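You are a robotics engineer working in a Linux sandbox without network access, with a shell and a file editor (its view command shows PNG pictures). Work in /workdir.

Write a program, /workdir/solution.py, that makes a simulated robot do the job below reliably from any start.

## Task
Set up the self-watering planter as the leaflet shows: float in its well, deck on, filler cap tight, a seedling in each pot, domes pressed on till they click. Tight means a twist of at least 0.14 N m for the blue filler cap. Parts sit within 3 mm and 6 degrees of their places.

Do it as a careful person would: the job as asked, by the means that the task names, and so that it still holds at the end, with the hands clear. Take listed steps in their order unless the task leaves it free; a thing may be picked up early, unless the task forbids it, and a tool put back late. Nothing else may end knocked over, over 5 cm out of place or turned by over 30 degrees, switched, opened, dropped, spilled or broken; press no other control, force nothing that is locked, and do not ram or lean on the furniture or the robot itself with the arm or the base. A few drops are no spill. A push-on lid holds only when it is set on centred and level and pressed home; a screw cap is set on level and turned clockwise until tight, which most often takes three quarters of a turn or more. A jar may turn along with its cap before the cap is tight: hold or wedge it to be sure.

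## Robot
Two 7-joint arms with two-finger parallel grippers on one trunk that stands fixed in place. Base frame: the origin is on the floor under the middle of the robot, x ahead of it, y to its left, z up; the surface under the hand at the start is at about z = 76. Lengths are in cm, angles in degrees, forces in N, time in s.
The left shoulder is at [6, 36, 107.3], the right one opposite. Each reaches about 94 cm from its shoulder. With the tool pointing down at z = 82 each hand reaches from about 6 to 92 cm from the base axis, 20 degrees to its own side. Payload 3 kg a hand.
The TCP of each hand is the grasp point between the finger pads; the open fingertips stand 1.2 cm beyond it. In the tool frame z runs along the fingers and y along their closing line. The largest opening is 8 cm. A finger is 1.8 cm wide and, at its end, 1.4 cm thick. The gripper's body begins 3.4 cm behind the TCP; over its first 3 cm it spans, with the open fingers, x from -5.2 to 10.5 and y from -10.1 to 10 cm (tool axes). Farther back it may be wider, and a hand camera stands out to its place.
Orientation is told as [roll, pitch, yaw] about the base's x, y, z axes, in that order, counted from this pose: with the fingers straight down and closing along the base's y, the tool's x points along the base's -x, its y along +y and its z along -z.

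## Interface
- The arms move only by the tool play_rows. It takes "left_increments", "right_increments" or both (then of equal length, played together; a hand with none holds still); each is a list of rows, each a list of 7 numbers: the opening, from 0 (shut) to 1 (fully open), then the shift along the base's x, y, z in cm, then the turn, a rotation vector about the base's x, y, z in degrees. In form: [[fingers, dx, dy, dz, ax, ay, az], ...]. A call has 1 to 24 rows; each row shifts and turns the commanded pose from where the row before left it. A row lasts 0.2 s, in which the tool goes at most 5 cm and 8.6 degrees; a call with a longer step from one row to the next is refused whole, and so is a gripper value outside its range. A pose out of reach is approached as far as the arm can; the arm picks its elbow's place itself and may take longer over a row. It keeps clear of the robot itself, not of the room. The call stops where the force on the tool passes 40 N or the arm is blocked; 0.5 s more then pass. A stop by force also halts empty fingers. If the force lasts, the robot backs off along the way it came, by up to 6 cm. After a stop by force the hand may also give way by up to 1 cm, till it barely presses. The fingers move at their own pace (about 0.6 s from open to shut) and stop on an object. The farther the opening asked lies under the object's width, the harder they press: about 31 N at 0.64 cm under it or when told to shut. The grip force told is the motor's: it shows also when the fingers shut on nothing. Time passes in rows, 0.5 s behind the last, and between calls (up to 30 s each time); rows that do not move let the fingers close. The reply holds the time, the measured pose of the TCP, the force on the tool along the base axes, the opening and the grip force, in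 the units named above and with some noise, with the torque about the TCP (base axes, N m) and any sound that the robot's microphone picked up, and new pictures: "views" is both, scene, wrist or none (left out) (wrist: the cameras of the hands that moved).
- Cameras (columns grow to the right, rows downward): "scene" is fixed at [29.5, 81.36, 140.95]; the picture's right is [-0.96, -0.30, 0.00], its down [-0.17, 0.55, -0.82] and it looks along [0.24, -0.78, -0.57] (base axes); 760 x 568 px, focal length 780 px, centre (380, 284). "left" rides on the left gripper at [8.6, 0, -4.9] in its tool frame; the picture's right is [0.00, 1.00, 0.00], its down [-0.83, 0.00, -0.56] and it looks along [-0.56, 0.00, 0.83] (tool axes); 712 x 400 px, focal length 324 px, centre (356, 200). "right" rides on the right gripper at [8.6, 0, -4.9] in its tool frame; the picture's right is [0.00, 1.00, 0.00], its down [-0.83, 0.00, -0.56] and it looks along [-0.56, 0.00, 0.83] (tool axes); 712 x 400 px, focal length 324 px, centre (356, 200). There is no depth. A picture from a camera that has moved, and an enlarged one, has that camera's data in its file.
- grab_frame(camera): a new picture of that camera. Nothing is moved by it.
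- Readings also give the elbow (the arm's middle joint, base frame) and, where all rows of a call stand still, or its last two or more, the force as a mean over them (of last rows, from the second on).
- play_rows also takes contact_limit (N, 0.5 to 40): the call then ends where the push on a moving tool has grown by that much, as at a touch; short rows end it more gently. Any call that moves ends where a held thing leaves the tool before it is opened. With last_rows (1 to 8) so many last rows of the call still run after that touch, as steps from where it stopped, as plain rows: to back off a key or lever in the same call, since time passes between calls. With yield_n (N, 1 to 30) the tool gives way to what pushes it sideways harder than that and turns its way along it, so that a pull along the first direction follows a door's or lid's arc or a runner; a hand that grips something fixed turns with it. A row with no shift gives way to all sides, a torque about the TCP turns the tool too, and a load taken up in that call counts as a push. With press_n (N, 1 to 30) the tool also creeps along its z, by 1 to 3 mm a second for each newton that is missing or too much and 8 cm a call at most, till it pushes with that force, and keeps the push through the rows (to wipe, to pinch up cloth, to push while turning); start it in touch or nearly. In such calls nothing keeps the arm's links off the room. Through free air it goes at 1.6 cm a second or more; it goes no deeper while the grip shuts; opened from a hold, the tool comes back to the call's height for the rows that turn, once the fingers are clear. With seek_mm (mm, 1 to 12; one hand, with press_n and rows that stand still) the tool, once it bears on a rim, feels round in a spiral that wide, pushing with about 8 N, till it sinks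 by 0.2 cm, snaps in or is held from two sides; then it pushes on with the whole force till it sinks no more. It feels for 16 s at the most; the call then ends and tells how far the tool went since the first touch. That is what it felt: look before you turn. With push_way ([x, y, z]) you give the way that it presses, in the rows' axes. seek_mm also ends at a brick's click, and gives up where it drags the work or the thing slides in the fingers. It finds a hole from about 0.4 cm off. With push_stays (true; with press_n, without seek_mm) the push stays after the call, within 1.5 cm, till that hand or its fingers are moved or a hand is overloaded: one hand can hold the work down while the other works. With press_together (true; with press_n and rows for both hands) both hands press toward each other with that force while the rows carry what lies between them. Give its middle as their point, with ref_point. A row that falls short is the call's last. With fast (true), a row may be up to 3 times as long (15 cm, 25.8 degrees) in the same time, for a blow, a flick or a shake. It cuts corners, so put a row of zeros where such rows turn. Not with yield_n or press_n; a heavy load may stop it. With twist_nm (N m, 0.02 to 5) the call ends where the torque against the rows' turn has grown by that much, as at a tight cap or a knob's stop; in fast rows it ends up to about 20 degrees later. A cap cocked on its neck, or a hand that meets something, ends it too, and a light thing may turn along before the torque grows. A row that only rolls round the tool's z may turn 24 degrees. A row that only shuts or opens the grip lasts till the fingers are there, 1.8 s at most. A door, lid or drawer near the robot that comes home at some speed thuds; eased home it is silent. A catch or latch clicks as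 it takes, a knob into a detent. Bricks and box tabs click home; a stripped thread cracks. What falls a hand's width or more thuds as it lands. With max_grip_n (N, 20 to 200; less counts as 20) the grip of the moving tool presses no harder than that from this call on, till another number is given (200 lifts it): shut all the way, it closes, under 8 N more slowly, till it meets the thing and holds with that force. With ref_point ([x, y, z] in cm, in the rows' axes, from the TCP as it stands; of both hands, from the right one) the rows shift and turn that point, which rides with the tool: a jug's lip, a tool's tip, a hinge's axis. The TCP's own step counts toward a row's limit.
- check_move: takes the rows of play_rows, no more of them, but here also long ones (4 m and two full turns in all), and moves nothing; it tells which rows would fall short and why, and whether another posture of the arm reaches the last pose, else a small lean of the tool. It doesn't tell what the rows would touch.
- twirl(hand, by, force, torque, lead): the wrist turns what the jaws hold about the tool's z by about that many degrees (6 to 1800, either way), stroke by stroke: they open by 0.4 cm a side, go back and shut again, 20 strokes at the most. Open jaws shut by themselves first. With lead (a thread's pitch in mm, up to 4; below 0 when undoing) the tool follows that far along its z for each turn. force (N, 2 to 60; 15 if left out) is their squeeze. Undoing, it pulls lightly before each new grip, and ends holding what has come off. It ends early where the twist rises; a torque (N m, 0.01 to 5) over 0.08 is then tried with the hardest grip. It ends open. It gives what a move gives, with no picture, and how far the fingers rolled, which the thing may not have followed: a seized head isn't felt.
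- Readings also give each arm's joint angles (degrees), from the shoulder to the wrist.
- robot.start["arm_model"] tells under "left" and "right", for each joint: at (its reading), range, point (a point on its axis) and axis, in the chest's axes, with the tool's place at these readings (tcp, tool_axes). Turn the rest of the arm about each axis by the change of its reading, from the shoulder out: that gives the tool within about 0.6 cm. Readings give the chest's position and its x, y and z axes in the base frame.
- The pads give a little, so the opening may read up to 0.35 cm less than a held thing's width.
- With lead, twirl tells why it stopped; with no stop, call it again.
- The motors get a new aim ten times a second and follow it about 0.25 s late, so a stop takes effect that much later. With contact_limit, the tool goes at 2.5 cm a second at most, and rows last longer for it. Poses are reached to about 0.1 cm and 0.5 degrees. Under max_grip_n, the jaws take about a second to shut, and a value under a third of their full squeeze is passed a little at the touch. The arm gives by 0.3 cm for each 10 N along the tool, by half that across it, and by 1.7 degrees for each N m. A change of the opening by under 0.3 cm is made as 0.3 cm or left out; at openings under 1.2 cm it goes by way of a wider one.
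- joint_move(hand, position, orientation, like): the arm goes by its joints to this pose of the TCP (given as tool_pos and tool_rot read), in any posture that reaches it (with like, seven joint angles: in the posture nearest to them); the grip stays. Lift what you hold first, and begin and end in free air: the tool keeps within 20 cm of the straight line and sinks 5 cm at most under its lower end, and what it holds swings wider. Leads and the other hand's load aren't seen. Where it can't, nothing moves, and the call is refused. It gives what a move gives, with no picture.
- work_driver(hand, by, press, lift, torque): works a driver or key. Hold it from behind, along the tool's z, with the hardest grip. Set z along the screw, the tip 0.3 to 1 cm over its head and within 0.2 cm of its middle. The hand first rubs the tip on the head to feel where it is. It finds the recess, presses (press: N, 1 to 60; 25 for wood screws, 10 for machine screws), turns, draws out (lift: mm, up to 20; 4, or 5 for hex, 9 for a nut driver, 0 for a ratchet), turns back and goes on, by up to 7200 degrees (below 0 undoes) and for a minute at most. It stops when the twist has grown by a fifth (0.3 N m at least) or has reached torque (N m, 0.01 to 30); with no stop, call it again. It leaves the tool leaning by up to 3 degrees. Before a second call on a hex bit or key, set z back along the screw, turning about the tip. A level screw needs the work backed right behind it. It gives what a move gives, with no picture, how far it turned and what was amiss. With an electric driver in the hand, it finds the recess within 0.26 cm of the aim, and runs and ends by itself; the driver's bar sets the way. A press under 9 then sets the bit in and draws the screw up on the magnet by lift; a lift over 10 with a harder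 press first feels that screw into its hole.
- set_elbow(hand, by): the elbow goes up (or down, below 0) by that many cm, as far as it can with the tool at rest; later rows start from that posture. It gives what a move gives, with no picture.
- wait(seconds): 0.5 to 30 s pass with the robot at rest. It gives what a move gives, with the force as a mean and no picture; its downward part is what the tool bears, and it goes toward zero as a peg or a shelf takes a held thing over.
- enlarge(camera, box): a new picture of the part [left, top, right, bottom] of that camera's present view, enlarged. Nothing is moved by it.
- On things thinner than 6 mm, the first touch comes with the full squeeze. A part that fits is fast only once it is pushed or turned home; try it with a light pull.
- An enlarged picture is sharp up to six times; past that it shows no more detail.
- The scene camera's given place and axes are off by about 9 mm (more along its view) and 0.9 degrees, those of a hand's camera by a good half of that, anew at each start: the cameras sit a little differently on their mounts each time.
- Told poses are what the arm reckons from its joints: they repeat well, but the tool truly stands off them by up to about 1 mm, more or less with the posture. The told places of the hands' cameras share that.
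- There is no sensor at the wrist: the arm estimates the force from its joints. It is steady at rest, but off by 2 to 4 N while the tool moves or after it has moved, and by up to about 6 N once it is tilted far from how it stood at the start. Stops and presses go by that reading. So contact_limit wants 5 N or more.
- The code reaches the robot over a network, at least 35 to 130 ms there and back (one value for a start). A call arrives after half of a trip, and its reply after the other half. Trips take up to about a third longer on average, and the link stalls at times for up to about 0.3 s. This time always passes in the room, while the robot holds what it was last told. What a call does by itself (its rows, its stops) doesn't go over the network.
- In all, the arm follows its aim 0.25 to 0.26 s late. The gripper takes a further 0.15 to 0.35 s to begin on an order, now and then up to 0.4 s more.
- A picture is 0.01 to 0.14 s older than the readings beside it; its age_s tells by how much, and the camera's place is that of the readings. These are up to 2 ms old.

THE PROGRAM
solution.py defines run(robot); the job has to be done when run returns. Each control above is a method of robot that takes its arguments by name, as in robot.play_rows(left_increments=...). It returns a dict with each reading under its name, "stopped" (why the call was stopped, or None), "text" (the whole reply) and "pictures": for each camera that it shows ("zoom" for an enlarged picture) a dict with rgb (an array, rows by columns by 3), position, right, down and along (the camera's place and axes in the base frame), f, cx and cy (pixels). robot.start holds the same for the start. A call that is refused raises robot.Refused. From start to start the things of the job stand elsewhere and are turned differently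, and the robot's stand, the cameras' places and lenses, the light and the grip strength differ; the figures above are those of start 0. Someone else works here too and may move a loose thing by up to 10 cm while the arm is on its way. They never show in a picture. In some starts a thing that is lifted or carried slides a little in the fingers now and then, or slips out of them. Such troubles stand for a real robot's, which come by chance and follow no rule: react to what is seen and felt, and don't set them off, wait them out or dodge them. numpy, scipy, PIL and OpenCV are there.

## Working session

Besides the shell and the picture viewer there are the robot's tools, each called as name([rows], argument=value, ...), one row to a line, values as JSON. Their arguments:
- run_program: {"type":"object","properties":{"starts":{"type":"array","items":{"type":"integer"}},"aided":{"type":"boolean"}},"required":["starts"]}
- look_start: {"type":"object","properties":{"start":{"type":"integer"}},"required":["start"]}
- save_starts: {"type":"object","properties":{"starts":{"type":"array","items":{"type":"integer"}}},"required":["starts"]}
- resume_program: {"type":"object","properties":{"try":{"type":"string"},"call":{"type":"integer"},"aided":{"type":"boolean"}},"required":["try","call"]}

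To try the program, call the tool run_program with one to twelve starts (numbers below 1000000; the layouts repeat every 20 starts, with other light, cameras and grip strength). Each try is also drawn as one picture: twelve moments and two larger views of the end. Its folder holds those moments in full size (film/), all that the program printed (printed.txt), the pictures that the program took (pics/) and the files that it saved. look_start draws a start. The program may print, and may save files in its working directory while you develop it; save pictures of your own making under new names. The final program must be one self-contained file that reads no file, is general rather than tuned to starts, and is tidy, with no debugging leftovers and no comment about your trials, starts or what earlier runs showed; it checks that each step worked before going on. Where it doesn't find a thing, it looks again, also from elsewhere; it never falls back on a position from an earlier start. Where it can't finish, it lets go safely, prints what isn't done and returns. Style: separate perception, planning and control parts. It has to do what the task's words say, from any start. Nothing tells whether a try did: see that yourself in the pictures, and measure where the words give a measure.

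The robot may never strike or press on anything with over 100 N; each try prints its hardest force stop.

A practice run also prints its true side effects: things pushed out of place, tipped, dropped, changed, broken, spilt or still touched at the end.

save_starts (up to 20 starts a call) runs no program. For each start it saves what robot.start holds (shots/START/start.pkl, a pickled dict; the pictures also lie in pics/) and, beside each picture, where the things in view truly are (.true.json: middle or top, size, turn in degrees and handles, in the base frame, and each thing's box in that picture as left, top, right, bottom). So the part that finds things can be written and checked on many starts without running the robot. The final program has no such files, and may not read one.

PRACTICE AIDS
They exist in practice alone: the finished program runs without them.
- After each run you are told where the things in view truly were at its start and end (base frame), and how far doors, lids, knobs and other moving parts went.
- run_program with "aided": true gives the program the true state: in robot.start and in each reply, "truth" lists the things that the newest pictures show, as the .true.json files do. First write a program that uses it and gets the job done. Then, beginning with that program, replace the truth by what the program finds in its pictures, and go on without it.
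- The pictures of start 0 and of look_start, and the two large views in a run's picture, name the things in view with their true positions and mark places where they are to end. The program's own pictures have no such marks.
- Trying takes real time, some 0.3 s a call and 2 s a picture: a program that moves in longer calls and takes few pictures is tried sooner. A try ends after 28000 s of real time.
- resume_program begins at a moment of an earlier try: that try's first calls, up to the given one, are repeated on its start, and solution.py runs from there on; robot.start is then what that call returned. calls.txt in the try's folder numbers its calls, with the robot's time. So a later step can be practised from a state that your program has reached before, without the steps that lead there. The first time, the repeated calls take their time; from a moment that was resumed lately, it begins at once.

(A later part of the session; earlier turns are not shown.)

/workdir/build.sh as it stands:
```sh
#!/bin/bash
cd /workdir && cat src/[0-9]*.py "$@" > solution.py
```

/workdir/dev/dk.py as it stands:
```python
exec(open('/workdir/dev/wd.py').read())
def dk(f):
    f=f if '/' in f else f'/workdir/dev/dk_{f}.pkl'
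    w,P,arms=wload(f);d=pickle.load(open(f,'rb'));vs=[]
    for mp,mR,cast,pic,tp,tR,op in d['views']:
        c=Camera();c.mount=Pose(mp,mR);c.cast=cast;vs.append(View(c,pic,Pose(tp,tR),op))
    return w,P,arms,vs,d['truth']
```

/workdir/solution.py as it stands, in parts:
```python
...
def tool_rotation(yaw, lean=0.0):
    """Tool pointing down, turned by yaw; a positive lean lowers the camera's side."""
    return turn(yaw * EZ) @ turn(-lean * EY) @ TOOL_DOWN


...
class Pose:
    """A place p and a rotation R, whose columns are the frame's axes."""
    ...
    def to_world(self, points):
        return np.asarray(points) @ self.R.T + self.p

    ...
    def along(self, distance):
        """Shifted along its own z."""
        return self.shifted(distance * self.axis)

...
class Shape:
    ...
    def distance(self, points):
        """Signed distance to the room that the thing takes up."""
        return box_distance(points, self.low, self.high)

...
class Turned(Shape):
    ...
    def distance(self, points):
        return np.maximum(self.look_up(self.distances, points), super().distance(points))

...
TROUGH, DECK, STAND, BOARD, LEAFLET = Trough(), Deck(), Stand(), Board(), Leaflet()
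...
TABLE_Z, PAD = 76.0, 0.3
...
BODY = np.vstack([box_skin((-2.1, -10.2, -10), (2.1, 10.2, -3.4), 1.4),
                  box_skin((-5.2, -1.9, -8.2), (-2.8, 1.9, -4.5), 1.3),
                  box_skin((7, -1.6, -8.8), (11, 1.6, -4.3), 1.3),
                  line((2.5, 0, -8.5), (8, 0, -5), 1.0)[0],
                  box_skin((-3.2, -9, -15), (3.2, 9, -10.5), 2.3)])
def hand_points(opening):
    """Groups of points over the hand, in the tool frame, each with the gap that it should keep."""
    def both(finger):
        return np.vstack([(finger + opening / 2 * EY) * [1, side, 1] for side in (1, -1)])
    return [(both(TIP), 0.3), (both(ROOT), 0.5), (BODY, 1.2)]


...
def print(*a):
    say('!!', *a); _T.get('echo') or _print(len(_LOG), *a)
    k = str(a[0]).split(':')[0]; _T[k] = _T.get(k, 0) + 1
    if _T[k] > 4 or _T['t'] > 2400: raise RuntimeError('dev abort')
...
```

```bash
cd /workdir && cat src/10_parts.py
```

```text
# ======================================================================================================
# Part models: each in its own frame, z up, with the origin in the middle of its foot
# ======================================================================================================

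def circle(radius, z, x=0.0, gap=0.35):
    """Points along a level circle, and its direction at each."""
    a = np.linspace(0, 2 * np.pi, max(10, int(2 * np.pi * radius / gap)), endpoint=False)
    return np.c_[x + radius * np.cos(a), radius * np.sin(a), z + 0 * a], np.c_[-np.sin(a), np.cos(a), 0 * a]


def line(a, b, gap=0.35):
    a, b = np.array(a, float), np.array(b, float)
    n = max(2, int(norm(b - a) / gap))
    return a + ((np.arange(n) + 0.5) / n)[:, None] * (b - a), np.tile(unit(b - a), (n, 1))


def rectangle(x, y, z, gap=0.7):
    corners = [(x, y, z), (-x, y, z), (-x, -y, z), (x, -y, z)]
    return joined(line(corners[i - 1], corners[i], gap) for i in range(4))


def joined(curves):
    return tuple(np.vstack(part) for part in zip(*curves))


def box_skin(low, high, gap):
    """Points over the faces of a box."""
    points = grid(*(np.linspace(a, b, int(np.ceil((b - a) / gap)) + 1) for a, b in zip(low, high)))
    return points[box_distance(points, low, high) > -1e-3]


class Shape:
    """A box. Other shapes tell their own solid, edges and colours."""

    round = False

    def __init__(self, name, low, high):
        self.name, self.low, self.high = name, np.array(low, float), np.array(high, float)
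        self.middle, self.height = (self.low + self.high) / 2, self.high[2]
        self.skin = box_skin(low, high, max(1.0, max(self.high - self.low) / 16))
        self.edges = rectangle(high[0], high[1], high[2])
        self.patches = []

    def distance(self, points):
        """Signed distance to the room that the thing takes up."""
        return box_distance(points, self.low, self.high)

    def opaque(self, points):
        return self.distance(points) < -0.03

    def curves(self, eye):
        return self.edges

    def hides(self, points, eye):
        """Which of the points the thing covers for that eye."""
        way = eye - points + 1e-9
        a, b = (self.low - points) / way, (self.high - points) / way
        enter, leave = np.minimum(a, b).max(axis=1).clip(0), np.maximum(a, b).min(axis=1).clip(max=1)
        hit = enter < leave
        along = enter[hit, None] + (leave - enter)[hit, None] * np.linspace(0.1, 0.99, 20) ** 1.6
        hit[hit] = self.opaque(points[hit, None] + along[..., None] * way[hit, None]).any(axis=1)
        return hit

    def outline(self, eye):
        """The points and directions of the edges that show from there."""
        points, tangents = self.curves(eye)
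        shown = ~self.hides(points, eye)
        return points[shown], tangents[shown]


class Turned(Shape):
    """A body of revolution, given by (radius, height) pairs."""

    round = True
    CELL, MARGIN = 0.025, 4.0

    def __init__(self, name, profile, rims, walls, patches, solid=None):
        self.radius, height = np.max(profile, axis=0)
        super().__init__(name, (-self.radius, -self.radius, 0), (self.radius, self.radius, height))
        inside = self.section(profile)
        self.distances = self.CELL * (ndimage.distance_transform_edt(~inside) - ndimage.distance_transform_edt(inside))
        self.solid = ndimage.binary_erosion(self.section(solid or profile), iterations=2, border_value=1)
        self.walls = walls
        self.edges = joined(circle(r, z) for r, z in rims)
        self.patches = [(colour, joined(circle(r, z, gap=0.8) for r, z in rings)[0]) for colour, rings in patches]
        steps = [np.linspace(a, b, int(norm(np.subtract(b, a)) / 0.9) + 2) for a, b in zip(profile, profile[1:])]
        self.skin = joined(circle(r, z, gap=0.7) for r, z in np.unique(np.vstack(steps), axis=0) if r > 0)[0]

    def section(self, profile):
        size = np.array([self.height + 2 * self.MARGIN, self.radius + self.MARGIN]) / self.CELL
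        corners = np.rint((np.array(profile) + [0, self.MARGIN]) / self.CELL).astype(np.int32)
        return cv2.fillPoly(np.zeros(size.astype(int), np.uint8), [corners], 1) > 0

    def look_up(self, table, points):
        row = np.rint((points[..., 2] + self.MARGIN) / self.CELL).astype(int)
        column = np.rint(np.hypot(points[..., 0], points[..., 1]) / self.CELL).astype(int)
        return table[row.clip(0, table.shape[0] - 1), column.clip(0, table.shape[1] - 1)]

    def distance(self, points):
        return np.maximum(self.look_up(self.distances, points), super().distance(points))

    def opaque(self, points):
        return self.look_up(self.solid, points)

    def curves(self, eye):
        curves = [self.edges]
        for (r0, z0), (r1, z1) in self.walls:
            grazing = (r0 + (r1 - r0) / (z1 - z0) * (eye[2] - z0)) / max(np.hypot(eye[0], eye[1]), 1e-6)
            if abs(grazing) < 0.97:
                for a in np.arctan2(eye[1], eye[0]) + np.arccos(grazing) * np.array([1, -1]):
                    out = np.array([np.cos(a), np.sin(a), 0])
                    curves.append(line(r0 * out + z0 * EZ, r1 * out + z1 * EZ))
        return joined(curves)


class Cap(Turned):
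    """Its top edge is rounded and shows where the sight line grazes it; on the near side, the knurl's end shows."""

    def curves(self, eye):
        core, along = circle(1.42, 1.3, gap=0.25)
        out, normal = np.cross(along, EZ), unit(np.cross(eye - core, along))
        normal *= np.sign(np.sum(normal * (out + EZ), axis=1, keepdims=True))
        near_side = np.sum((eye - core) * out, axis=1, keepdims=True) > 0.2
        return joined([super().curves(eye), (core + np.where(near_side, 0.19 * out - 0.09 * EZ, 0.2 * normal), along)])


class Trough(Shape):
    """An open box with rounded edges, a ledge for the deck along each long wall, and the float's well."""

    HALF, WALL, HEIGHT, FLOOR, ROUNDING = (13.49, 3.7), 0.47, 5.8, 0.4, 0.16
    LEDGE_Y, LEDGE_Z = 2.8, 5.27
    WELL_X, WELL_OUTER, WELL_INNER, WELL_TOP = 10.4, 1.26, 0.91, 3.41

    def __init__(self):
        (x, y), top = self.HALF, self.HEIGHT
        super().__init__("trough", (-x, -y, 0), (x, y, top))
        ledges = [line((-12.5, at, self.LEDGE_Z), (12.5, at, self.LEDGE_Z), 1.2)
                  for at in (-self.LEDGE_Y, self.LEDGE_Y)]
        well = [circle(r, self.WELL_TOP, self.WELL_X, 0.25) for r in (self.WELL_OUTER, self.WELL_INNER)]
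        self.edges = joined(ledges + well)
        self.patches = [("white", grid(span(12, 2), (-3, 0, 3), (top,))),
                        ("not white", rectangle(x + 3.5, y + 4, 2.0, 3.0)[0])]

    def curves(self, eye):
        """A rounded edge shows sharply only where the sight line grazes it."""
        curves, r, top, (x, y) = [self.edges], self.ROUNDING, self.HEIGHT, self.HALF
        for (out, along, half, length), side in itertools.product(((EX, EY, x, y), (EY, EX, y, x)), (1, -1)):
            for inset, z, facing, up in ((r, top - r, 1, 1), (self.WALL - r, top - r, -1, 1), (r, r + 0.07, 1, -1)):
                axis = side * (half - inset) * out + z * EZ
                normal = unit(np.cross(eye - axis, along))
                normal = normal * np.sign(normal[2] * up)
                if (normal @ out) * side * facing > -0.05:
                    point, reach = axis + r * normal, (length - 0.6) * along
                    curves.append(line(point - reach, point + reach, 0.03 * length + 0.2))
        return joined(curves)

    def opaque(self, points):
        return self.distance(points) < -0.09

    def distance(self, points):
        x, y = np.subtract(self.HALF, self.WALL)
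        hollow = np.minimum(box_distance(points, (-x, -y, self.LEDGE_Z), (x, y, 99)),
                            box_distance(points, (-x, -self.LEDGE_Y, self.FLOOR), (x, self.LEDGE_Y, 99)))
        walls = np.maximum(super().distance(points), -hollow)
        out = np.hypot(points[..., 0] - self.WELL_X, points[..., 1])
        well = np.maximum(np.maximum(out - self.WELL_OUTER, self.WELL_INNER - out), points[..., 2] - self.WELL_TOP)
        return np.minimum(walls, np.maximum(well, -points[..., 2]))


class Deck(Shape):
    HALF, THICKNESS = (12.9, 3.1), 0.5
    HOLES_X, HOLE = (-8.8, -2.4, 4.0), 2.1
    NECK_X, NECK_OUTER, NECK_INNER, NECK_TOP = 10.4, 1.28, 0.94, 2.12

    def __init__(self):
        (x, y), top = self.HALF, self.THICKNESS
        super().__init__("deck", (-x, -y, 0), (x, y, self.NECK_TOP))
        self.skin = np.vstack([box_skin((-x, -y, 0), (x, y, top), 1.3),
                               circle(self.NECK_OUTER, self.NECK_TOP, self.NECK_X)[0]])
        self.neck = joined(circle(r, self.NECK_TOP, self.NECK_X, 0.25) for r in (self.NECK_OUTER, self.NECK_INNER))
        self.edges = joined([self.face(top), self.neck])
        self.underside = joined([self.face(0), circle(self.NECK_INNER, 0, self.NECK_X, 0.12)])
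        spots = grid(span(12, 1.5), span(2.6, 1.3), (top,))
        self.patches = [("green", spots[self.distance(spots) < 0.05]),
                        ("not green", rectangle(x + 1.5, y + 1.5, top, 2.5)[0]),
                        ("not green", joined(circle(0.8, top, hole) for hole in self.HOLES_X)[0])]
        pivot = Pose([self.HOLES_X[1], 0, top / 2])  # turned round or over about it, the holes look the same
        self.doubles = [pivot @ Pose(R=turn(180 * axis)) @ pivot.inverse() for axis in (EX, EY, EZ)]

    def face(self, z):
        return joined([rectangle(*self.HALF, z), *(circle(self.HOLE, z, hole) for hole in self.HOLES_X)])

    def curves(self, eye):
        """From close by the lower edge counts too. Edge on, the plate is one line, which would match any other."""
        if abs(eye[2] - self.THICKNESS) < 0.08 * abs(eye[1]):
            return self.neck
        if eye[2] < 0:
            return self.underside
        return joined([self.edges, rectangle(*self.HALF, 0)]) if norm(eye[1:]) < 11.5 else self.edges

    def distance(self, points):
        x, y = self.HALF
        plate = box_distance(points, (-x, -y, 0), (x, y, self.THICKNESS))
        holes = np.min([np.hypot(points[..., 0] - hole, points[..., 1]) for hole in self.HOLES_X], axis=0)
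        out = np.hypot(points[..., 0] - self.NECK_X, points[..., 1])
        neck = np.maximum(out - self.NECK_OUTER, abs(points[..., 2] - self.NECK_TOP / 2) - self.NECK_TOP / 2)
        return np.maximum(np.minimum(plate, neck), np.maximum(self.HOLE - holes, self.NECK_INNER - out))


class Stand(Shape):
    """The two battens on which the deck lies at first, in the deck's frame."""

    def __init__(self):
        super().__init__("deck's stand", (-5.65, -3.0, -1.2), (7.05, 3.0, 0))

    def distance(self, points):
        return np.maximum(super().distance(points), 5.65 - abs(points[..., 0] - self.middle[0]))


class Board(Shape):
    HALF, THICKNESS, RIM = (30.0, 10.0), 1.1, 0.22

    def __init__(self):
        (x, y), top = self.HALF, self.THICKNESS
        super().__init__("work board", (-x, -y, 0), (x, y, top))
        self.edges = rectangle(x - self.RIM, y - self.RIM, top)
        inside, around = rectangle(x - 1.2, y - 1.2, top, 3.0)[0], rectangle(x + 1.2, y + 1.2, top, 3.0)[0]
        self.patches = [("grey blue", inside), ("not wood", inside), ("not grey blue", around)]


class Leaflet(Shape):
    """A sheet that leans back on a prop: its foot along x at -y, its top edge at RIDGE_Y."""

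    HALF, HEIGHT, RIDGE_Y = (21.0, 9.65), 26.5, 5.4

    def __init__(self):
        (x, y), top = self.HALF, self.HEIGHT
        super().__init__("leaflet", (-x, -y, 0), (x, y, top))
        corners = [(x, -y, 0), (-x, -y, 0), (-x, self.RIDGE_Y, top), (x, self.RIDGE_Y, top)]
        self.edges = joined(line(corners[i - 1], corners[i], 1.0) for i in range(4))
        across, up = span(19, 3.8), np.linspace(0.04, 0.96, 9)
        face, around = grid(across, up), np.vstack([grid((-23, 23), up), grid(across, (-0.08, 1.08))])
        self.patches = [(colour, np.c_[at[:, 0], (y + self.RIDGE_Y) * at[:, 1] - y, top * at[:, 1]])
                        for colour, at in (("pale", face), ("not pale", around))]

    def distance(self, points):
        y = self.HALF[1]
        face = (points + y * EY) @ unit([0, -self.HEIGHT, y + self.RIDGE_Y])
        return np.maximum(face, super().distance(points))


TROUGH, DECK, STAND, BOARD, LEAFLET = Trough(), Deck(), Stand(), Board(), Leaflet()

FLOAT = Turned("float",
               profile=[(0, 0), (0.85, 0), (0.85, 2.25), (0.19, 2.25), (0.19, 4.67), (0.4, 4.67), (0.4, 5.6), (0, 5.6)],
               solid=[(0, 0.15), (0.85, 0.15), (0.85, 2.25), (0.19, 2.25), (0.19, 4.7), (0.39, 4.7), (0.39, 5.53),
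                      (0, 5.53)],
               rims=[(0.85, 0.15), (0.85, 2.25), (0.39, 4.69), (0.39, 5.53)],
               walls=[((0.85, 0), (0.85, 2.25)), ((0.19, 2.25), (0.19, 4.67)), ((0.4, 4.67), (0.4, 5.6))],
               patches=[("red", [(0.1, 4.8), (0.1, 5.3), (0.01, 4.0)])])
CAP = Cap("filler cap",
          profile=[(0, 1.25), (1.35, 1.25), (1.35, 0), (1.65, 0), (1.65, 1.5), (0, 1.5)],
          solid=[(0, 0.03), (1.6, 0.03), (1.6, 1.3), (1.45, 1.48), (0, 1.48)],
          rims=[(1.62, 0.02), (1.28, 0.02)],
          walls=[((1.65, 0.1), (1.65, 1.2))],
          patches=[("blue", [(0.4, 1.5), (1.2, 1.5)])])
POT = Turned("pot",
             profile=[(0, 0), (1.64, 0), (2.08, 3), (2.35, 3), (2.35, 4), (1.83, 4), (1.42, 0.4), (0, 0.4)],
             rims=[(1.64, 0), (2.35, 3), (2.35, 4), (1.83, 4)],
             walls=[((1.64, 0), (2.08, 3)), ((2.35, 3), (2.35, 4))],
             patches=[("clay", [(2.1, 4), (2.1, 3.3), (1.6, 1.8), (1.3, 0.5)])])
PLUG = Turned("seedling",
              profile=[(0, 0), (1.3, 0), (1.65, 3.5), (1.65, 4.5), (1.3, 5.5), (1.3, 6.6), (0, 6.6)],
              solid=[(0, 0), (1.3, 0), (1.65, 3.5), (1.65, 4.5), (0.1, 4.5), (0.1, 5.8), (1, 5.9), (1, 6.4), (0, 6.4)],
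              rims=[(1.3, 0.14), (1.65, 4.49)],
              walls=[((1.3, 0), (1.65, 3.5)), ((1.65, 3.5), (1.65, 4.5))],
              patches=[("soil", [(0.9, 0.5), (1.1, 2.0), (1.2, 3.5)]), ("leaf", [(0.3, 6.1)])])
DOME = Turned("dome",
              profile=[(2.15, 0), (2.41, 0), (2.41, 0.5), (2.34, 3.0), (1.7, 3.9), (0.5, 4.45), (0.5, 4.7), (0, 4.7),
                       (0, 4.3), (1.6, 3.8), (2.15, 2.9)],
              solid=[(2.15, 0), (2.41, 0), (2.41, 0.5), (2.15, 0.5)],
              rims=[(2.14, 0), (2.42, 0), (2.42, 0.5), (2.14, 0.5), (0.5, 4.62)],
              walls=[((2.35, 1.2), (2.35, 2.9))],
              patches=[("white line", [(2.25, 0.25)]), ("white line", [(0.1, 4.6)])])


class Thing:
    """One thing on the table, where it was last seen, and how well its edges and all of it met the pictures."""

    def __init__(self, shape, pose):
        self.shape, self.pose = shape, pose
        self.match = self.score = 0.0

    @property
    def name(self):
        return self.shape.name

    @property
    def certainty(self):
        """For a thing that was expected here: good edges will do, as shadow and glare upset colours."""
        return max(self.score, self.match - 0.08)

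    @property
    def middle(self):
        return self.pose.to_world(self.shape.middle)

    @property
    def skin(self):
        return self.pose.to_world(self.shape.skin)

    def distance(self, points):
        return self.shape.distance(self.pose.to_local(points))

    def outline(self, eye):
        points, tangents = self.shape.outline(self.pose.to_local(eye))
        return self.pose.to_world(points), tangents @ self.pose.R.T

    def move_to(self, pose):
        """Takes a new pose; a round thing keeps its turn about its axis, which can't be seen."""
        self.pose = Pose(pose.p, self.pose.R).aligned(pose.axis) if self.shape.round else pose

    def hides(self, points, eye):
        return self.shape.hides(self.pose.to_local(points), self.pose.to_local(eye))


class Assembly(Shape):
    """The planter as far as it is built, in the frame of its trough. Only the plainest parts lend it their edges."""

    def __init__(self, things):
        super().__init__("planter", TROUGH.low, TROUGH.high)
        self.parts = [Thing(thing.shape, things[0].pose.inverse() @ thing.pose) for thing in things]
        top = max(self.parts, key=lambda part: part.shape is DECK)
        self.patches = [(colour, top.pose.to_world(points)) for colour, points in top.shape.patches[:2]]

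    def outline(self, eye):
        curves = []
        for part in self.parts:
            if part.shape in (TROUGH, DECK, POT):
                points, tangents = part.outline(eye)
                hidden = np.any([other.hides(points, eye) & (other is not part) for other in self.parts], axis=0)
                curves.append((points[~hidden], tangents[~hidden]))
        return joined(curves)
```

```bash
cd /workdir && cat src/30_world.py src/62_mover.py
```

```text
# ======================================================================================================
# Perception: what is known of the table, kept up to date from new pictures
# ======================================================================================================

COUNTS = {FLOAT: 1, CAP: 1, POT: 3, PLUG: 3, DOME: 3}
STAND_Z = TABLE_Z + BOARD.THICKNESS - STAND.low[2]


class Seat:
    """Where a part belongs on another (base). They meet by entry above it; turned or pressed, it sinks by travel."""

    # How far aside, high and tilted a seated part may seem: the trough's white walls and a seedling's soil show poorly.
    LEEWAY = {DECK: (0.7, 0.18, 3.2), PLUG: (0.9, 0.7, 10)}

    def __init__(self, shape, base, offset, entry, travel=0.0):
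        self.shape, self.base, self.offset, self.entry, self.travel = shape, base, offset, entry, travel

    @property
    def pose(self):
        return self.base.pose @ self.offset

    @property
    def up(self):
        return self.base.pose.axis

    def depth(self, thing):
        return -self.pose.to_local(thing.pose.p)[2]

    def holds(self, thing):
        """Whether the thing sits here."""
        pose = self.pose.along(-np.clip(self.depth(thing), 0, self.travel))
        off = pose.to_local(thing.middle) - self.shape.middle
        angle = angle_between(pose.axis, thing.pose.axis) if self.shape.round else pose.off(thing.pose)[1]
        limits = self.LEEWAY.get(self.shape, (0.3, 0.3, 5))
        return thing.shape is self.shape and np.all(np.less((norm(off[:2]), abs(off[2]), angle), limits))


class World:
    """The known things, and those of them that belong to the planter by now (fitted)."""

    def __init__(self):
        self.things, self.fitted, self.level = [], [], None
        self.clutter, self.doubted_places = Clutter(), []

    def of(self, *shapes):
        return [thing for thing in self.things if thing.shape in shapes]

    def one(self, shape):
        return self.of(shape)[0]

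    def loose(self, *shapes):
        return [thing for thing in self.of(*shapes) if thing not in self.fitted]

    def others(self, *things):
        return [other for other in self.things if other not in things and other.shape is not BOARD]

    def missing(self):
        return [shape for shape, count in COUNTS.items() if len(self.of(shape)) < count]

    def ground(self, without=None):
        bearers = self.of(BOARD, STAND, TROUGH, DECK) + [thing for thing in self.fitted if thing.shape.round]
        return Ground([thing for thing in bearers if thing is not without])

    def stands_firm(self, trough):
        """Whether the trough is level, and borne wherever something will be pressed onto it."""
        under = Ground(self.of(BOARD)).under(trough.pose.to_world(rectangle(12.5, 1.6, 0)[0]))
        return trough.pose.tilt < 2 and np.ptp(under) < 0.3

    def is_on_planter(self, thing):
        return np.all(abs(self.one(TROUGH).pose.to_local(thing.middle)[:2]) < TROUGH.HALF)

    def seats(self, shape):
        trough, deck = self.one(TROUGH), self.one(DECK)
        pots = [pot for pot in self.of(POT) if pot in self.fitted]
        pots.sort(key=lambda pot: deck.pose.to_local(pot.pose.p)[0])
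        places = {FLOAT: [(trough, TROUGH.WELL_X, 0.8, 2.6)],
                  DECK: [(trough, 0, 5.3, 1.1)],
                  CAP: [(deck, DECK.NECK_X, 1.55, 0.57, 0.6)],
                  POT: [(deck, x, -2.5, 3.0) for x in DECK.HOLES_X],
                  PLUG: [(pot, 0, 0.4, 3.6) for pot in pots],
                  DOME: [(pot, 0, 4.1, 2.9, 0.1) for pot in pots]}
        return [Seat(shape, base, Pose([x, 0, z]), *lengths) for base, x, z, *lengths in places[shape]]

    def search(self, thing, views):
        return Search(thing.shape, views, self.ground(thing), self.others(thing))

    def shift(self, thing, pose):
        """Gives the thing a new pose; the whole planter goes along with a part of it."""
        before = thing.pose
        thing.move_to(pose)
        if thing in self.fitted:
            motion = (thing.pose @ before.inverse()).rigid()
            for other in self.fitted:
                if other is not thing:
                    other.pose = motion @ other.pose

    def find_large(self, board, views, close_views, far_views):
        """Finds deck, trough and leaflet around the board, and calibrates the cameras on the first two."""
        clear = clearest_views(views, board.middle, [], 6)
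        deck = Search(DECK, clear, Ground(height=STAND_Z)).long_thing(board.middle, 24)
        calibrate([deck], views + close_views, [])
        trough = Search(TROUGH, clear, Ground([board])).long_thing(board.middle, 24, (0.3, 4))
        if min(deck.score, trough.score) < 0.3 or calibrate([deck, trough], views + close_views, [deck, trough]) < 0.6:
            raise Trouble("the trough and the deck don't show clearly")
        board = Search(BOARD, views, Ground(), [deck, trough]).long_thing(board.middle, 2)
        leaflet = Search(LEAFLET, far_views, Ground(), [deck, trough]).long_thing(board.middle, 36)
        self.things, self.fitted = [board, deck, trough] + [leaflet] * (leaflet.score > LIKELY), [trough]
        self.level = trough.pose.p[2]

    def is_new(self, thing, sighted=()):
        """Whether the round thing is another than the known ones of its kind, and than those just sighted."""
        others = (*sighted, *self.of(thing.shape))
        return all(norm(thing.middle - other.middle) > 1.4 * thing.shape.radius for other in others)

    def sightings(self, shape, views, centre, half):
        """What may be missing parts of that kind around the centre; the likeliest come first."""
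        wanted, others, ground, found = COUNTS[shape] - len(self.of(shape)), self.others(), self.ground(), []
        for spot in Search(shape, views, ground, others).spots(centre[:2] - half, centre[:2] + half, wanted + 4):
            clear = clearest_views(views, spot, others, 5)
            if clear and sum(thing.score > 0.65 for thing in found) < wanted:
                found.append(Search(shape, clear, ground, others).round_thing(spot))
                found.sort(key=lambda thing: -thing.score)
                found = [thing for i, thing in enumerate(found) if self.is_new(thing, found[:i])]
        return [thing for thing in found if thing.score > 0.25]

    def accept(self, thing):
        """Takes a sighting for a missing part, if it is good enough."""
        if thing.shape in self.missing() and thing.score > FAINT.get(thing.shape, LIKELY) and self.is_new(thing):
            self.things.append(thing)

    def find_again(self, thing, views):
        """Finds the planter, or the loose deck, within a hand's width of where it was."""
        others = [other for other in self.loose(DECK, *COUNTS) if other is not thing]
        if thing in self.fitted:
            thing = self.one(TROUGH)
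            search = Search(Assembly(self.fitted), views, Ground(self.of(BOARD)), others)
            found = search.long_thing(thing.middle, 14, (0.3, 4))
        else:
            search = self.search(thing, views)
            on_stand = Search(DECK, views, Ground(height=STAND_Z), others).long_thing(thing.middle, 14, (0.3, 4))
            found = search.fallen_thing(thing.middle, 14, best_of([on_stand, search.near(thing.pose, 5, height=0.5)]))
        if found.certainty < LIKELY:
            raise Lost(thing, f"the {thing.name} is not to be found")
        self.shift(thing, found.pose)
        if thing in self.fitted and abs(thing.pose.p[2] - self.level) > 0.3:
            self.level = thing.pose.p[2]

    def refit(self, thing, views):
        """Brings the place of a thing up to date."""
        search, standing = self.search(thing, views), thing.pose.tilt < 1.5 or thing in self.fitted
        found = search.near(thing.pose, 0.03 if standing else 5, height=0.08 if standing else 0.2)
        if thing in self.loose(*COUNTS) and found.match < (0.68 if standing else 0.6):
            other = search.round_thing(thing.middle)
            if other.match > found.match + 0.08 and other.score > found.score:
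                found = other
        if found.certainty < FAINT.get(thing.shape, LIKELY) or angle_between(found.pose.axis, thing.pose.axis) > 25:
            raise Lost(thing, f"the {thing.name} is no longer as it was seen")
        self.shift(thing, found.pose)

    def refit_planter(self, views):
        """Brings the planter's place up to date. It slides about, but keeps its height and its tilt."""
        trough = self.one(TROUGH)
        search = Search(Assembly(self.fitted), views, None, self.others(*self.fitted))
        found = search.near(trough.pose.at_height(self.level), 0.03, height=0.02)
        if found.match < 0.45:
            raise Lost(trough, "the planter is no longer where it was seen")
        self.shift(trough, found.pose)

    def refit_base(self, base, view):
        """Corrects the planter's place from a close picture of that part of it."""
        found = self.search(base, [view]).fitted(Belief(base.pose, (0.1, 0.1, 0.01), (0.03, 0.03, 0.05)), 0.2)
        if found.match > 0.4:
            self.shift(base, found.pose)

    def seen_in(self, seat, thing, views):
        """Whether the pictures show the thing in that seat; if so, it belongs to the planter from now on.

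        An empty well or pot has edges much like those of a float or a seedling, so their colours have to show.
        A thing that was not put there has to show more clearly than one that was.
        """
        def best(shift, tilt, reach):
            starts = [seat.pose.along(-depth) for depth in np.arange(0, seat.travel + 0.1, 0.3)]
            fits = [search.fitted(Belief(start, shift, tilt), reach) for start in starts]
            return max(fits, key=lambda fit: fit.match)

        search = self.search(thing, views)
        seated, free = best(0.05, 0.3, 0.2), best(0.5, 5, 0.6)
        found = free if free.match > seated.match + 0.12 else seated
        margin = seated.score - 0.3 if thing.shape in (FLOAT, PLUG) else seated.certainty - LIKELY
        shows = margin > (0 if thing in self.things else 0.12) or free.score > SURE
        if not (shows and seat.holds(found)):
            return False
        self.admit(thing, seat, seat.depth(found))
        return True

    def admit(self, thing, seat, depth):
        thing.pose = seat.pose.along(-np.clip(depth, 0, seat.travel))
        self.things += [thing] * (thing not in self.things)
        self.fitted += [thing] * (thing not in self.fitted)

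    def strike_out(self, thing):
        self.things = [other for other in self.things if other is not thing]
        self.fitted = [other for other in self.fitted if other is not thing]

    def deck_came_off(self, views):
        """Whether the deck, which nothing holds in place as long as it is bare, has left its ledges."""
        deck = self.one(DECK)
        if self.fitted[-1] is not deck or self.seen_in(self.seats(DECK)[0], deck, views):
            return False
        self.fitted.remove(deck)
        return True

    def find_seated(self, shape, views):
        """Looks whether a missing part sits in one of its seats."""
        for seat in self.seats(shape):
            if seat.base in self.fitted and shape in self.missing() and not any(map(seat.holds, self.of(shape))):
                self.seen_in(seat, Thing(shape, seat.pose), views)

    def check_neighbours(self, view, but):
        """Sees that the loose parts that the picture should show plainly are there. Each place is doubted but once."""
        for thing in self.loose(*COUNTS):
            plain = view.scale(thing.middle) > 9 and view.shows(thing.skin, self.others(thing)).mean() > 0.9
            if plain and thing is not but and all(norm(thing.middle - place) > 1 for place in self.doubted_places):
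                if self.search(thing, [view]).near(thing.pose, 2, 0.6).certainty < 0.35:
                    self.doubted_places.append(thing.middle)
                    raise Lost(thing, f"a {thing.name} is no longer where it was seen")


# ======================================================================================================
# Control: getting about, and looking
# ======================================================================================================

class Mover:
    """Moves one arm at a time along planned ways; the other waits at its home, off to the side."""

    def __init__(self, arms, planner):
        self.arms, self.planner = arms, planner

    @property
    def snaps(self):
        """How many clicks have been heard so far."""
        return sum(arm.snaps for arm in self.arms)

    def travel(self, arm, goals, alone=True):
        """Takes the arm to the first of the goals to which there is a way, and returns that one's number."""
        if alone:
            self.park(self.planner.other(arm))
            if not arm.load and arm.wound_up(50):
                self.park(arm)
        numbers = range(len(goals))
        for number in (*numbers[:3], *numbers[3::len(goals) // 6 + 1]):
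            for route in Router(self.planner, arm, goals[number]).routes()[:3 if len(goals) > 1 else 8]:
                if arm.can_follow(route.way):
                    if not route.narrow:
                        arm.follow(route.way)
                    elif arm.feel(*((pose, 1.0) for pose in route.way), limit=12)["stopped"]:
                        raise Trouble(f"the {arm.hand} arm touched something on its way")
                    return number
        raise Trouble(f"the {arm.hand} arm finds no way")

    def park(self, arm):
        if arm.pose.off(arm.home)[0] > 2:
            self.travel(arm, [arm.home], alone=False)
            if not arm.load and arm.wound_up(25):
                arm.unwind()

    def back_off(self):
        """Gets the hands out from between things: straight up with a load, else back the way they point."""
        for arm in self.arms:
            for distance in (0, 3, 6, 9):
                pose = arm.pose.shifted(distance * EZ) if arm.load else arm.pose.along(-distance)
                if np.isfinite(self.planner.judge(arm, [pose], arm.opening, under_way=True, caution=6)[0]):
                    break
            if distance and arm.can_follow([pose]):
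                arm.follow([pose], 1.5)

    def holds(self, thing):
        """The arm that holds the thing, if any does."""
        return next((arm for arm in self.arms if arm.load is thing), None)

    def nearest(self, point):
        return min(self.arms, key=lambda arm: norm(arm.pose.p - point))

    def arm_for(self, point):
        """The arm that holds something, or else the one on that side."""
        return max(self.arms, key=lambda arm: (arm.load is not None, SIDE[arm.hand] * point[1]))


class Scout:
    """Takes the pictures from which things are found."""

    # Each view: the point looked at, from the board's middle and to the hand's own side; yaw, lean and distance.
    SURVEY = [(2, 10, 0, 15, 42), (3, 12, 45, -10, 36), (3, 10, 0, -22, 36), (3, 8, -45, -5, 36),
              (10, 27, -55, -5, 38), (8, 30, 0, -15, 34), (-8, 20, 0, -20, 34),
              (10, 17, -145, -22, 34)]
    OVERVIEW = [(14, 32, -60, -5, 62), (16, 40, 0, -5, 62), (12, 30, 0, -22, 60),
                (18, 14, 0, 0, 66), (14, 32, 50, -5, 62)]
    PROMISING = {**FAINT, DOME: 0.58}  # any white edge looks a little like the rim of a dome

    def __init__(self, world, mover):
        self.world, self.mover = world, mover
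        self.leads, self.doubted = [], None

    def high_view(self, arm, pose):
        """Goes, high over the table, to that pose or the nearest that the arm reaches, and takes a picture."""
        for _ in range(30):
            if arm.kinematics.reaches(pose):
                break
            out = (pose.p - arm.kinematics.points[0]) * [1, 1, 0]
            pose = pose.shifted(1.5 * unit(out) * np.sign(55 - norm(out)))
        if arm.can_follow([pose]):
            arm.follow([pose])
        return arm.look()

    def board_view(self, arm, board, x, y, yaw, lean, distance):
        side = SIDE[arm.hand]
        return self.high_view(arm, arm.aimed(board.middle + [x, side * y, 0], side * yaw, lean, distance))

    def survey(self):
        """Finds everything, with both cameras from many sides."""
        world, arms, views, close_views, far_views = self.world, self.mover.arms, [], [], []
        for arm in arms:
            arm.follow([arm.home])
        for arm in arms:
            views.append(self.high_view(arm, Pose([45, 14 * SIDE[arm.hand], 112], TOOL_DOWN)))
            arm.camera.balance(views[-1])
            arm.follow([arm.home])
        board = Search(BOARD, views, Ground()).long_thing(np.array([65, 0]), 30)
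        for arm in arms:
            far_views += [self.board_view(arm, board, *view) for view in self.OVERVIEW]
            for x, y, *rest in self.SURVEY:
                views.append(self.board_view(arm, board, x, y, *rest))
                if y < 15:
                    close_views.append(arm.look(board.middle + [1, 0, 2] + circle(10, 0)[0]))
            arm.follow([arm.home])
        world.find_large(board, views, close_views, far_views)
        for shape in (POT, PLUG, CAP, FLOAT, DOME):
            for thing in world.sightings(shape, views, world.one(BOARD).middle, np.array([25, 50])):
                world.accept(thing)
                if shape in world.missing() and thing not in world.things:
                    self.leads.append(thing.middle)
        for view in views + far_views:
            world.clutter.add(view, world.things)
        world.clutter.conclude(world.things)

    def views_of(self, point, count, distance):
        """Pictures of a place from different sides."""
        arm, views = self.mover.arm_for(point), []
        for _ in range(count):
            self.mover.travel(arm, self.mover.planner.viewpoints(arm, point, distance, views))
            views.append(arm.look())
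            if arm.load:
                views[-1].fingers.append(Thing(arm.load.shape, arm.load.pose))
        return views

    def forget(self, thing):
        """Notes that a thing has to be looked for anew, first near where it was."""
        if thing.shape.round:
            self.world.strike_out(thing)
            self.leads.insert(0, thing.middle * [1, 1, 0] + (TABLE_Z + 3) * EZ)
        else:
            self.doubted = thing

    def find_long_thing(self, thing):
        """Looks for the planter or the loose deck, which stays in doubt till it is found."""
        self.doubted = thing
        self.world.find_again(thing, self.views_of(thing.middle, 4, 38))
        self.doubted = None

    def look_around(self, place):
        """Looks whether the missing parts sit in their seats, and returns what else may be one of them."""
        world, views = self.world, self.views_of(place, 3, 32)
        if world.one(TROUGH).distance(place) < 6:
            world.refit_planter(views)
            if world.deck_came_off(views):
                self.find_long_thing(world.one(DECK))
        for shape in world.missing():
            world.find_seated(shape, views)
        return [thing for shape in world.missing() for thing in world.sightings(shape, views, place, 16)]

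    def find_missing(self):
        """Looks for what was lost: where it was last, and then all over the place of work.

        A sighting is checked from more sides, at once if it is promising, and else when no place is left to search.
        """
        world, sightings = self.world, []
        if self.doubted:
            self.find_long_thing(self.doubted)
        places = self.leads + list(world.one(BOARD).middle + grid((-14, 6), (-36, -12, 12, 36), (2,)))
        places, self.leads = sorted(places, key=lambda place: norm(place - places[0])), []
        while world.missing():
            sightings = [thing for thing in sightings if thing.shape in world.missing() and thing.score > 0.3]
            best = best_of(sightings) if sightings else None
            if best and (best.score > self.PROMISING.get(best.shape, LIKELY) or not places):
                sightings.remove(best)
                world.accept(world.search(best, self.views_of(best.middle, 4, 28)).round_thing(best.middle))
            elif places:
                sightings += self.look_around(places.pop(0))
            else:
                raise Trouble(f"a {world.missing()[0].name} is not to be found")
```

```bash
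cd /workdir && cat src/60_arm.py; cat dev/mkdeck.py dev/live.sh dev/stop_at.py; cat dev/fault.py; ls runs | tail -20
```

```text
# ======================================================================================================
# Control: one arm, its gripper and its camera
# ======================================================================================================

class Arm:
    """Sends rows to one arm and keeps its readings. What it holds (load) rides with it, at hold in the tool frame."""

    GRIP_N, MOST_ROWS = 20, 24

    def __init__(self, robot, hand):
        self.robot, self.hand = robot, hand
        self.kinematics, self.camera = Kinematics(hand, robot.start), Camera()
        self.load = self.hold = self.grips = None
        self.snaps, self.attempts, self.leaning = 0, 0, False
        self.read(robot.start)
        self.order = min(self.opening, 8.0)
        self.lens = View(self.camera, robot.start["pictures"][hand], self.pose, self.opening)
        self.eye = self.pose.inverse() @ self.lens.told
        self.home = Pose([35, 54 * SIDE[hand], 108], TOOL_DOWN)
        self.bulk_at_home = self.kinematics.bulk(self.kinematics.joints(self.home)[None])[0]

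    def read(self, reply):
        R = Rotation.from_euler("xyz", reply[f"{self.hand}_tool_rot"], degrees=True).as_matrix()
        self.pose = Pose(reply[f"{self.hand}_tool_pos"], R @ TOOL_DOWN)
        self.opening = reply[f"{self.hand}_opening"]
        self.force = np.array(reply[f"{self.hand}_contact_force"])
        self.joints = np.array(reply[f"{self.hand}_joint angles"])
        if self.load:
            self.load.pose = self.pose @ self.hold

    def call(self, control, **arguments):
        try:
            reply = getattr(self.robot, control)(**arguments)
        except self.robot.Refused as refusal:
            raise Trouble(f"{control} was refused: {refusal}") from refusal
        self.read(reply)
        self.snaps += "snap" in str(reply.get("heard"))
        return reply

    def rows(self, poses):
        return [[self.order / 8, *map(float, b.p - a.p), *map(float, turn_vector(b.R @ a.R.T))]
                for a, b in zip([self.pose] + poses, poses)]

    def play(self, poses, **options):
        """Moves through the poses, a row for each; returns the last reply."""
        rows = self.rows(poses)
        for first in range(0, len(rows), self.MOST_ROWS):
            reply = self.call("play_rows", **{f"{self.hand}_increments": rows[first:first + self.MOST_ROWS]}, **options)
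            was_leaning, self.leaning = self.leaning, "leant on" in reply["text"]
            if self.leaning and not was_leaning:
                raise Trouble(f"the {self.hand} arm brushed against something")
            if reply["stopped"]:
                break
        if self.load and reply["stopped"]:
            self.call("wait", seconds=1.0)
        if self.load and self.opening < self.grips.width / 2 - 0.1:
            load, self.load = self.load, None
            raise Lost(load, f"the {load.name} slipped out of the fingers")
        return reply

    def path(self, waypoints, step, turn_step, eased=False):
        return [pose for a, b in zip([self.pose] + waypoints, waypoints)
                for pose in self.kinematics.between(a, b, step, turn_step, eased)]

    def can_follow(self, waypoints):
        """Asks the robot whether it reaches all along that way from its present posture."""
        rows = self.rows(self.path(waypoints, 40, 50))
        try:
            return "every row is in reach" in self.robot.check_move(**{f"{self.hand}_increments": rows})["text"]
        except self.robot.Refused:
            return False

    def follow(self, waypoints, step=4.8):
        """Moves through free air. After a push the arm aims deeper than it stands, so a miss is made up for."""
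        goal = waypoints[-1]
        reply = self.play(self.path(waypoints, step, 8.3, eased=True) + [goal])
        if not reply["stopped"] and 0.4 < self.pose.off(goal)[0] < 2.5:
            reply = self.play(self.path([goal], step, 8.3) + [goal])
        if reply["stopped"] or self.pose.off(goal)[0] > 1.0:
            raise Trouble(f"the {self.hand} arm did not get where it should: {reply['stopped'] or 'it fell short'}")

    def wound_up(self, by):
        """Whether a joint stands that far from the posture that the plans reckon with."""
        return abs(self.joints - self.kinematics.joints(self.pose)).max() > by

    def unwind(self):
        orientation = Rotation.from_matrix(self.pose.R @ TOOL_DOWN).as_euler("xyz", degrees=True)
        self.call("joint_move", hand=self.hand, position=self.pose.p.tolist(), orientation=orientation.tolist(),
                  like=self.kinematics.joints(self.pose).tolist())

    def settle(self, pose):
        """Goes to a pose close by, and corrects what is left."""
        self.follow([pose], 2.0)
        for _ in range(2):
            if np.any(np.greater(self.pose.off(pose), (0.025, 0.15))):
                self.follow([pose])

    def feel(self, *stages, limit=6.0):
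        """Moves through (pose, cm a row) stages till the tool touches something; returns the reply."""
        poses = [self.pose]
        for pose, step in stages:
            poses += self.kinematics.between(poses[-1], pose, step, 3.0)
        return self.play(poses[1:], contact_limit=limit)

    def press(self, force, rows=6, **options):
        return self.play([self.pose] * rows, press_n=force, **options)

    def twirl(self, by, torque, pitch):
        """Turns what lies between the fingers; returns how far they rolled, and whether it came to bear that torque."""
        text = self.call("twirl", hand=self.hand, by=by, force=25, torque=torque, lead=pitch)["text"]
        self.order = self.opening
        rolled = re.search(r"fingers rolled: -?([\d.]+)", text)
        return float(rolled[1]) if rolled else 0.0, "torque asked" in text

    def open_to(self, opening):
        self.order = opening
        self.play([self.pose] * 2, max_grip_n=self.GRIP_N)

    def aimed(self, point, yaw, lean, distance):
        """The tool pose at which the camera looks at the point from that distance."""
        R = tool_rotation(yaw, lean)
        return Pose(point - R @ self.eye.along(distance).p, R)

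    def look(self, points=None):
        """A picture of all that the camera sees, or an enlarged one of the given points."""
        if points is None:
            reply = self.robot.grab_frame(camera=self.hand)
        else:
            size = self.lens.size
            pixels = self.lens.pixels((self.pose @ self.eye @ self.camera.mount).to_local(points)).clip(0, size)
            half = size / 2 * np.clip(np.max(np.ptp(pixels, axis=0) / size) * 1.1, 1 / 6, 0.995)
            centre = np.clip((pixels.min(axis=0) + pixels.max(axis=0)) / 2, half, size - half)
            reply = self.robot.enlarge(camera=self.hand, box=[*map(float, centre - half), *map(float, centre + half)])
        return View(self.camera, next(iter(reply["pictures"].values())), self.pose, self.opening)


"mkdeck.py START:share,share ... -> dev/fault.py ; the deck is let go in motion at those shares of its way"
import sys,pickle
T={}
for a in sys.argv[1:]:
    s,f=a.split(':');st=pickle.load(open(f'/workdir/shots/{s}/start.pkl','rb'));T[tuple(st['left_tool_pos'])]=list(map(float,f.split(',')))
open('/workdir/dev/fault.py','w').write('''
_FT=%r
_FAULTS=[]
def _init(r, job, robot):
    _FAULTS[:] = next((f for p, f in _FT.items() if norm(np.array(p) - robot.start['left_tool_pos']) < .3), []); say('faults', _FAULTS)
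after(Job, '__init__', _init)
_follow = Arm.follow
def follow(s, way, step=4.8):
    if s.load and s.load.shape is DECK and _FAULTS and step == 4.8 and (norm((way[-1].p - s.pose.p)[:2]) > 5 or way[-1].off(s.pose)[1] > 30):
        poses = s.path(way, step, 8.3, eased=True); n = max(1, int(_FAULTS.pop(0) * len(poses)) - 1); poses += poses[-1:] * 3
        if n > 12: s.play(poses[:n - 10]); poses, n = poses[n - 10:], 10
        rows = s.rows(poses[:n + 3]); load, s.load, s.order = s.load, None, 3.6
        for row in rows[n:]: row[0] = s.order / 8
        s.call('play_rows', **{s.hand + '_increments': rows}); load.pose = s.pose @ s.hold
        s.call('wait', seconds=1.5); s.look(); say('FAULT dropped', load.middle, terr(load))
        raise Lost(load, f'the {load.name} was dropped on purpose')
    return _follow(s, way, step)
Arm.follow = follow
''' % T)
#!/bin/bash
# live.sh RUN CALL [extra files] : builds a solution.py for resume_program that has the whole state of the logged try
cd /workdir && sed -e "s/RUN/$1/; s/CALL/$2/" dev/live.tpl > dev/live.py && sed 's/_T\[k\] > 4/_T[k] > 9/' dev/hook.py > dev/hook9.py && shift 2 && ./build.sh dev/hook9.py dev/live.py "$@"

def _stop(job, name, *a, **k):
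    if name == 'screw the filler cap tight': raise RuntimeError('dev abort: far enough')
before(Job, 'attempt', _stop)

_FT={(62.98, 27.97, 112.93): [0.35, 0.5], (54.24, 11.7, 107.3): [0.5, 0.6], (48.97, 20.33, 110.3): [0.65, 0.5], (56.71, 27.87, 107.39): [0.5], (58.32, 33.21, 105.05): [0.7], (53.03, 28.43, 112.12): [0.6], (52.91, 32.06, 109.75): [0.7]}
_FAULTS=[]
def _init(r, job, robot):
    _FAULTS[:] = next((f for p, f in _FT.items() if norm(np.array(p) - robot.start['left_tool_pos']) < .3), []); say('faults', _FAULTS)
after(Job, '__init__', _init)
_follow = Arm.follow
def follow(s, way, step=4.8):
    if s.load and s.load.shape is DECK and _FAULTS and step == 4.8 and (norm((way[-1].p - s.pose.p)[:2]) > 5 or way[-1].off(s.pose)[1] > 30):
        poses = s.path(way, step, 8.3, eased=True); n = max(1, int(_FAULTS.pop(0) * len(poses)) - 1); poses += poses[-1:] * 3
        if n > 12: s.play(poses[:n - 10]); poses, n = poses[n - 10:], 10
        rows = s.rows(poses[:n + 3]); load, s.load, s.order = s.load, None, 3.6
        for row in rows[n:]: row[0] = s.order / 8
        s.call('play_rows', **{s.hand + '_increments': rows}); load.pose = s.pose @ s.hold
        s.call('wait', seconds=1.5); s.look(); say('FAULT dropped', load.middle, terr(load))
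        raise Lost(load, f'the {load.name} was dropped on purpose')
    return _follow(s, way, step)
Arm.follow = follow
047_start198
047_start199
048_start200
048_start201
048_start202
048_start203
048_start204
048_start205
048_start206
048_start207
049_start0
049_start12
049_start14
049_start16
049_start19
049_start4
049_start6
049_start9
050_start0
051_start0
```

```bash
cd /workdir && ./build.sh && cat > dev/t94.py <<'EOF'
from solution import *
print(PAD)
for z in (0.25,0.65,1.03):
  for lean in (0,20,30,40,45,50,55):
    out=[]
    for op in (2.4,2.8,3.16,3.8,4.2,4.6,5.0):
        g=DECK.doubles[0] @ Pose([0.8,0,z],tool_rotation(90,lean)).along(-PAD)
        out.append('/'.join('%5.2f'%DECK.distance(g.to_world(p)).min() for p,_ in hand_points(op)[:2]))
    print(z,lean,'  '.join(out), '%.2f'%DECK.distance(g.to_world(BODY)).min())
EOF
PYTHONPATH=. python dev/t94.py; cat dev/t93.py; grep -n "take\|put\|FAULT\|To " runs/051_start0/trace.txt | head -50
```

```text
exec(open('/workdir/dev/dk.py').read())
for f in sys.argv[1:]:
    w,P,arms,vs,tr=dk(f);d=w.one(DECK);w.find_again(d,vs);print(f)
    for k in range(3):
        t0=time.time();p=P.turn_over(d)
        if not p: print('none');break
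        print(f'  {p.arm.hand} pick {p.pick_cost:.1f} cost {p.cost:.1f} w{p.grips.width}',p.grip.along(PAD).p,tt(p.arm,d.pose@p.grip),'->',tt(p.arm,p.goal@p.grip),f'tilt {d.pose.tilt:.0f}>{p.goal.tilt:.0f} {time.time()-t0:.0f}s',p.grip.to_world(p.arm.eye.p))
        d.pose=p.goal
        if d.pose.tilt<90: break
11:  117 102 == put the float in its well
12:  117 102 take right float w0.8 cost 8.7 [ 70.9 -14.1  81.4] y-45 l[-14. -14.] -> [51.2 -5.3 77.9] tilt 0>0
22:  189 128 == put the deck on
23:  189 128 take left deck w2.2 cost 10.8 [62.2  4.3 79.6] y0 l[0. 0.] -> [51.3  5.  82.4] tilt 0>0
28:  225 149 FAULT dropped [51.32  5.04 89.56]  err[-8.98  0.14 11.66] tilt 0.2/178 yaw-8.0
29:  225 149 !! To put the deck on: the deck was dropped on purpose.
31:  275 164 take left deck w2.2 cost 7.8 [60.3  4.2 78.9] y8 l[-1.  0.] -> [54.9  9.  83.4] tilt 179>180
38:  324 188 take right deck w2.2 cost 31.9 [60.5  8.8 83.7] y-90 l[50. -0.] -> [47.7  3.  85.8] tilt 180>70
45:  402 216 !! To put the deck on: the deck is no longer as it was seen.
47:  430 232 take left deck w2.2 cost 28.7 [34.1  0.3 79.2] y-79 l[ 51. -12.] -> [47.7 12.  85.9] tilt 161>70
53:  481 256 !! To put the deck on: the deck is no longer as it was seen.
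56:  511 273 take right deck w2.2 cost 2.4 [47.6 14.4 83.4] y93 l[0. 0.] -> [51.3  5.  82.4] tilt 0>0Traceback (most recent call last):
  File "/workdir/dev/t94.py", line 1, in <module>
    from solution import *
  File "/workdir/solution.py", line 12, in <module>
    import cv2
ModuleNotFoundError: No module named 'cv2'
```

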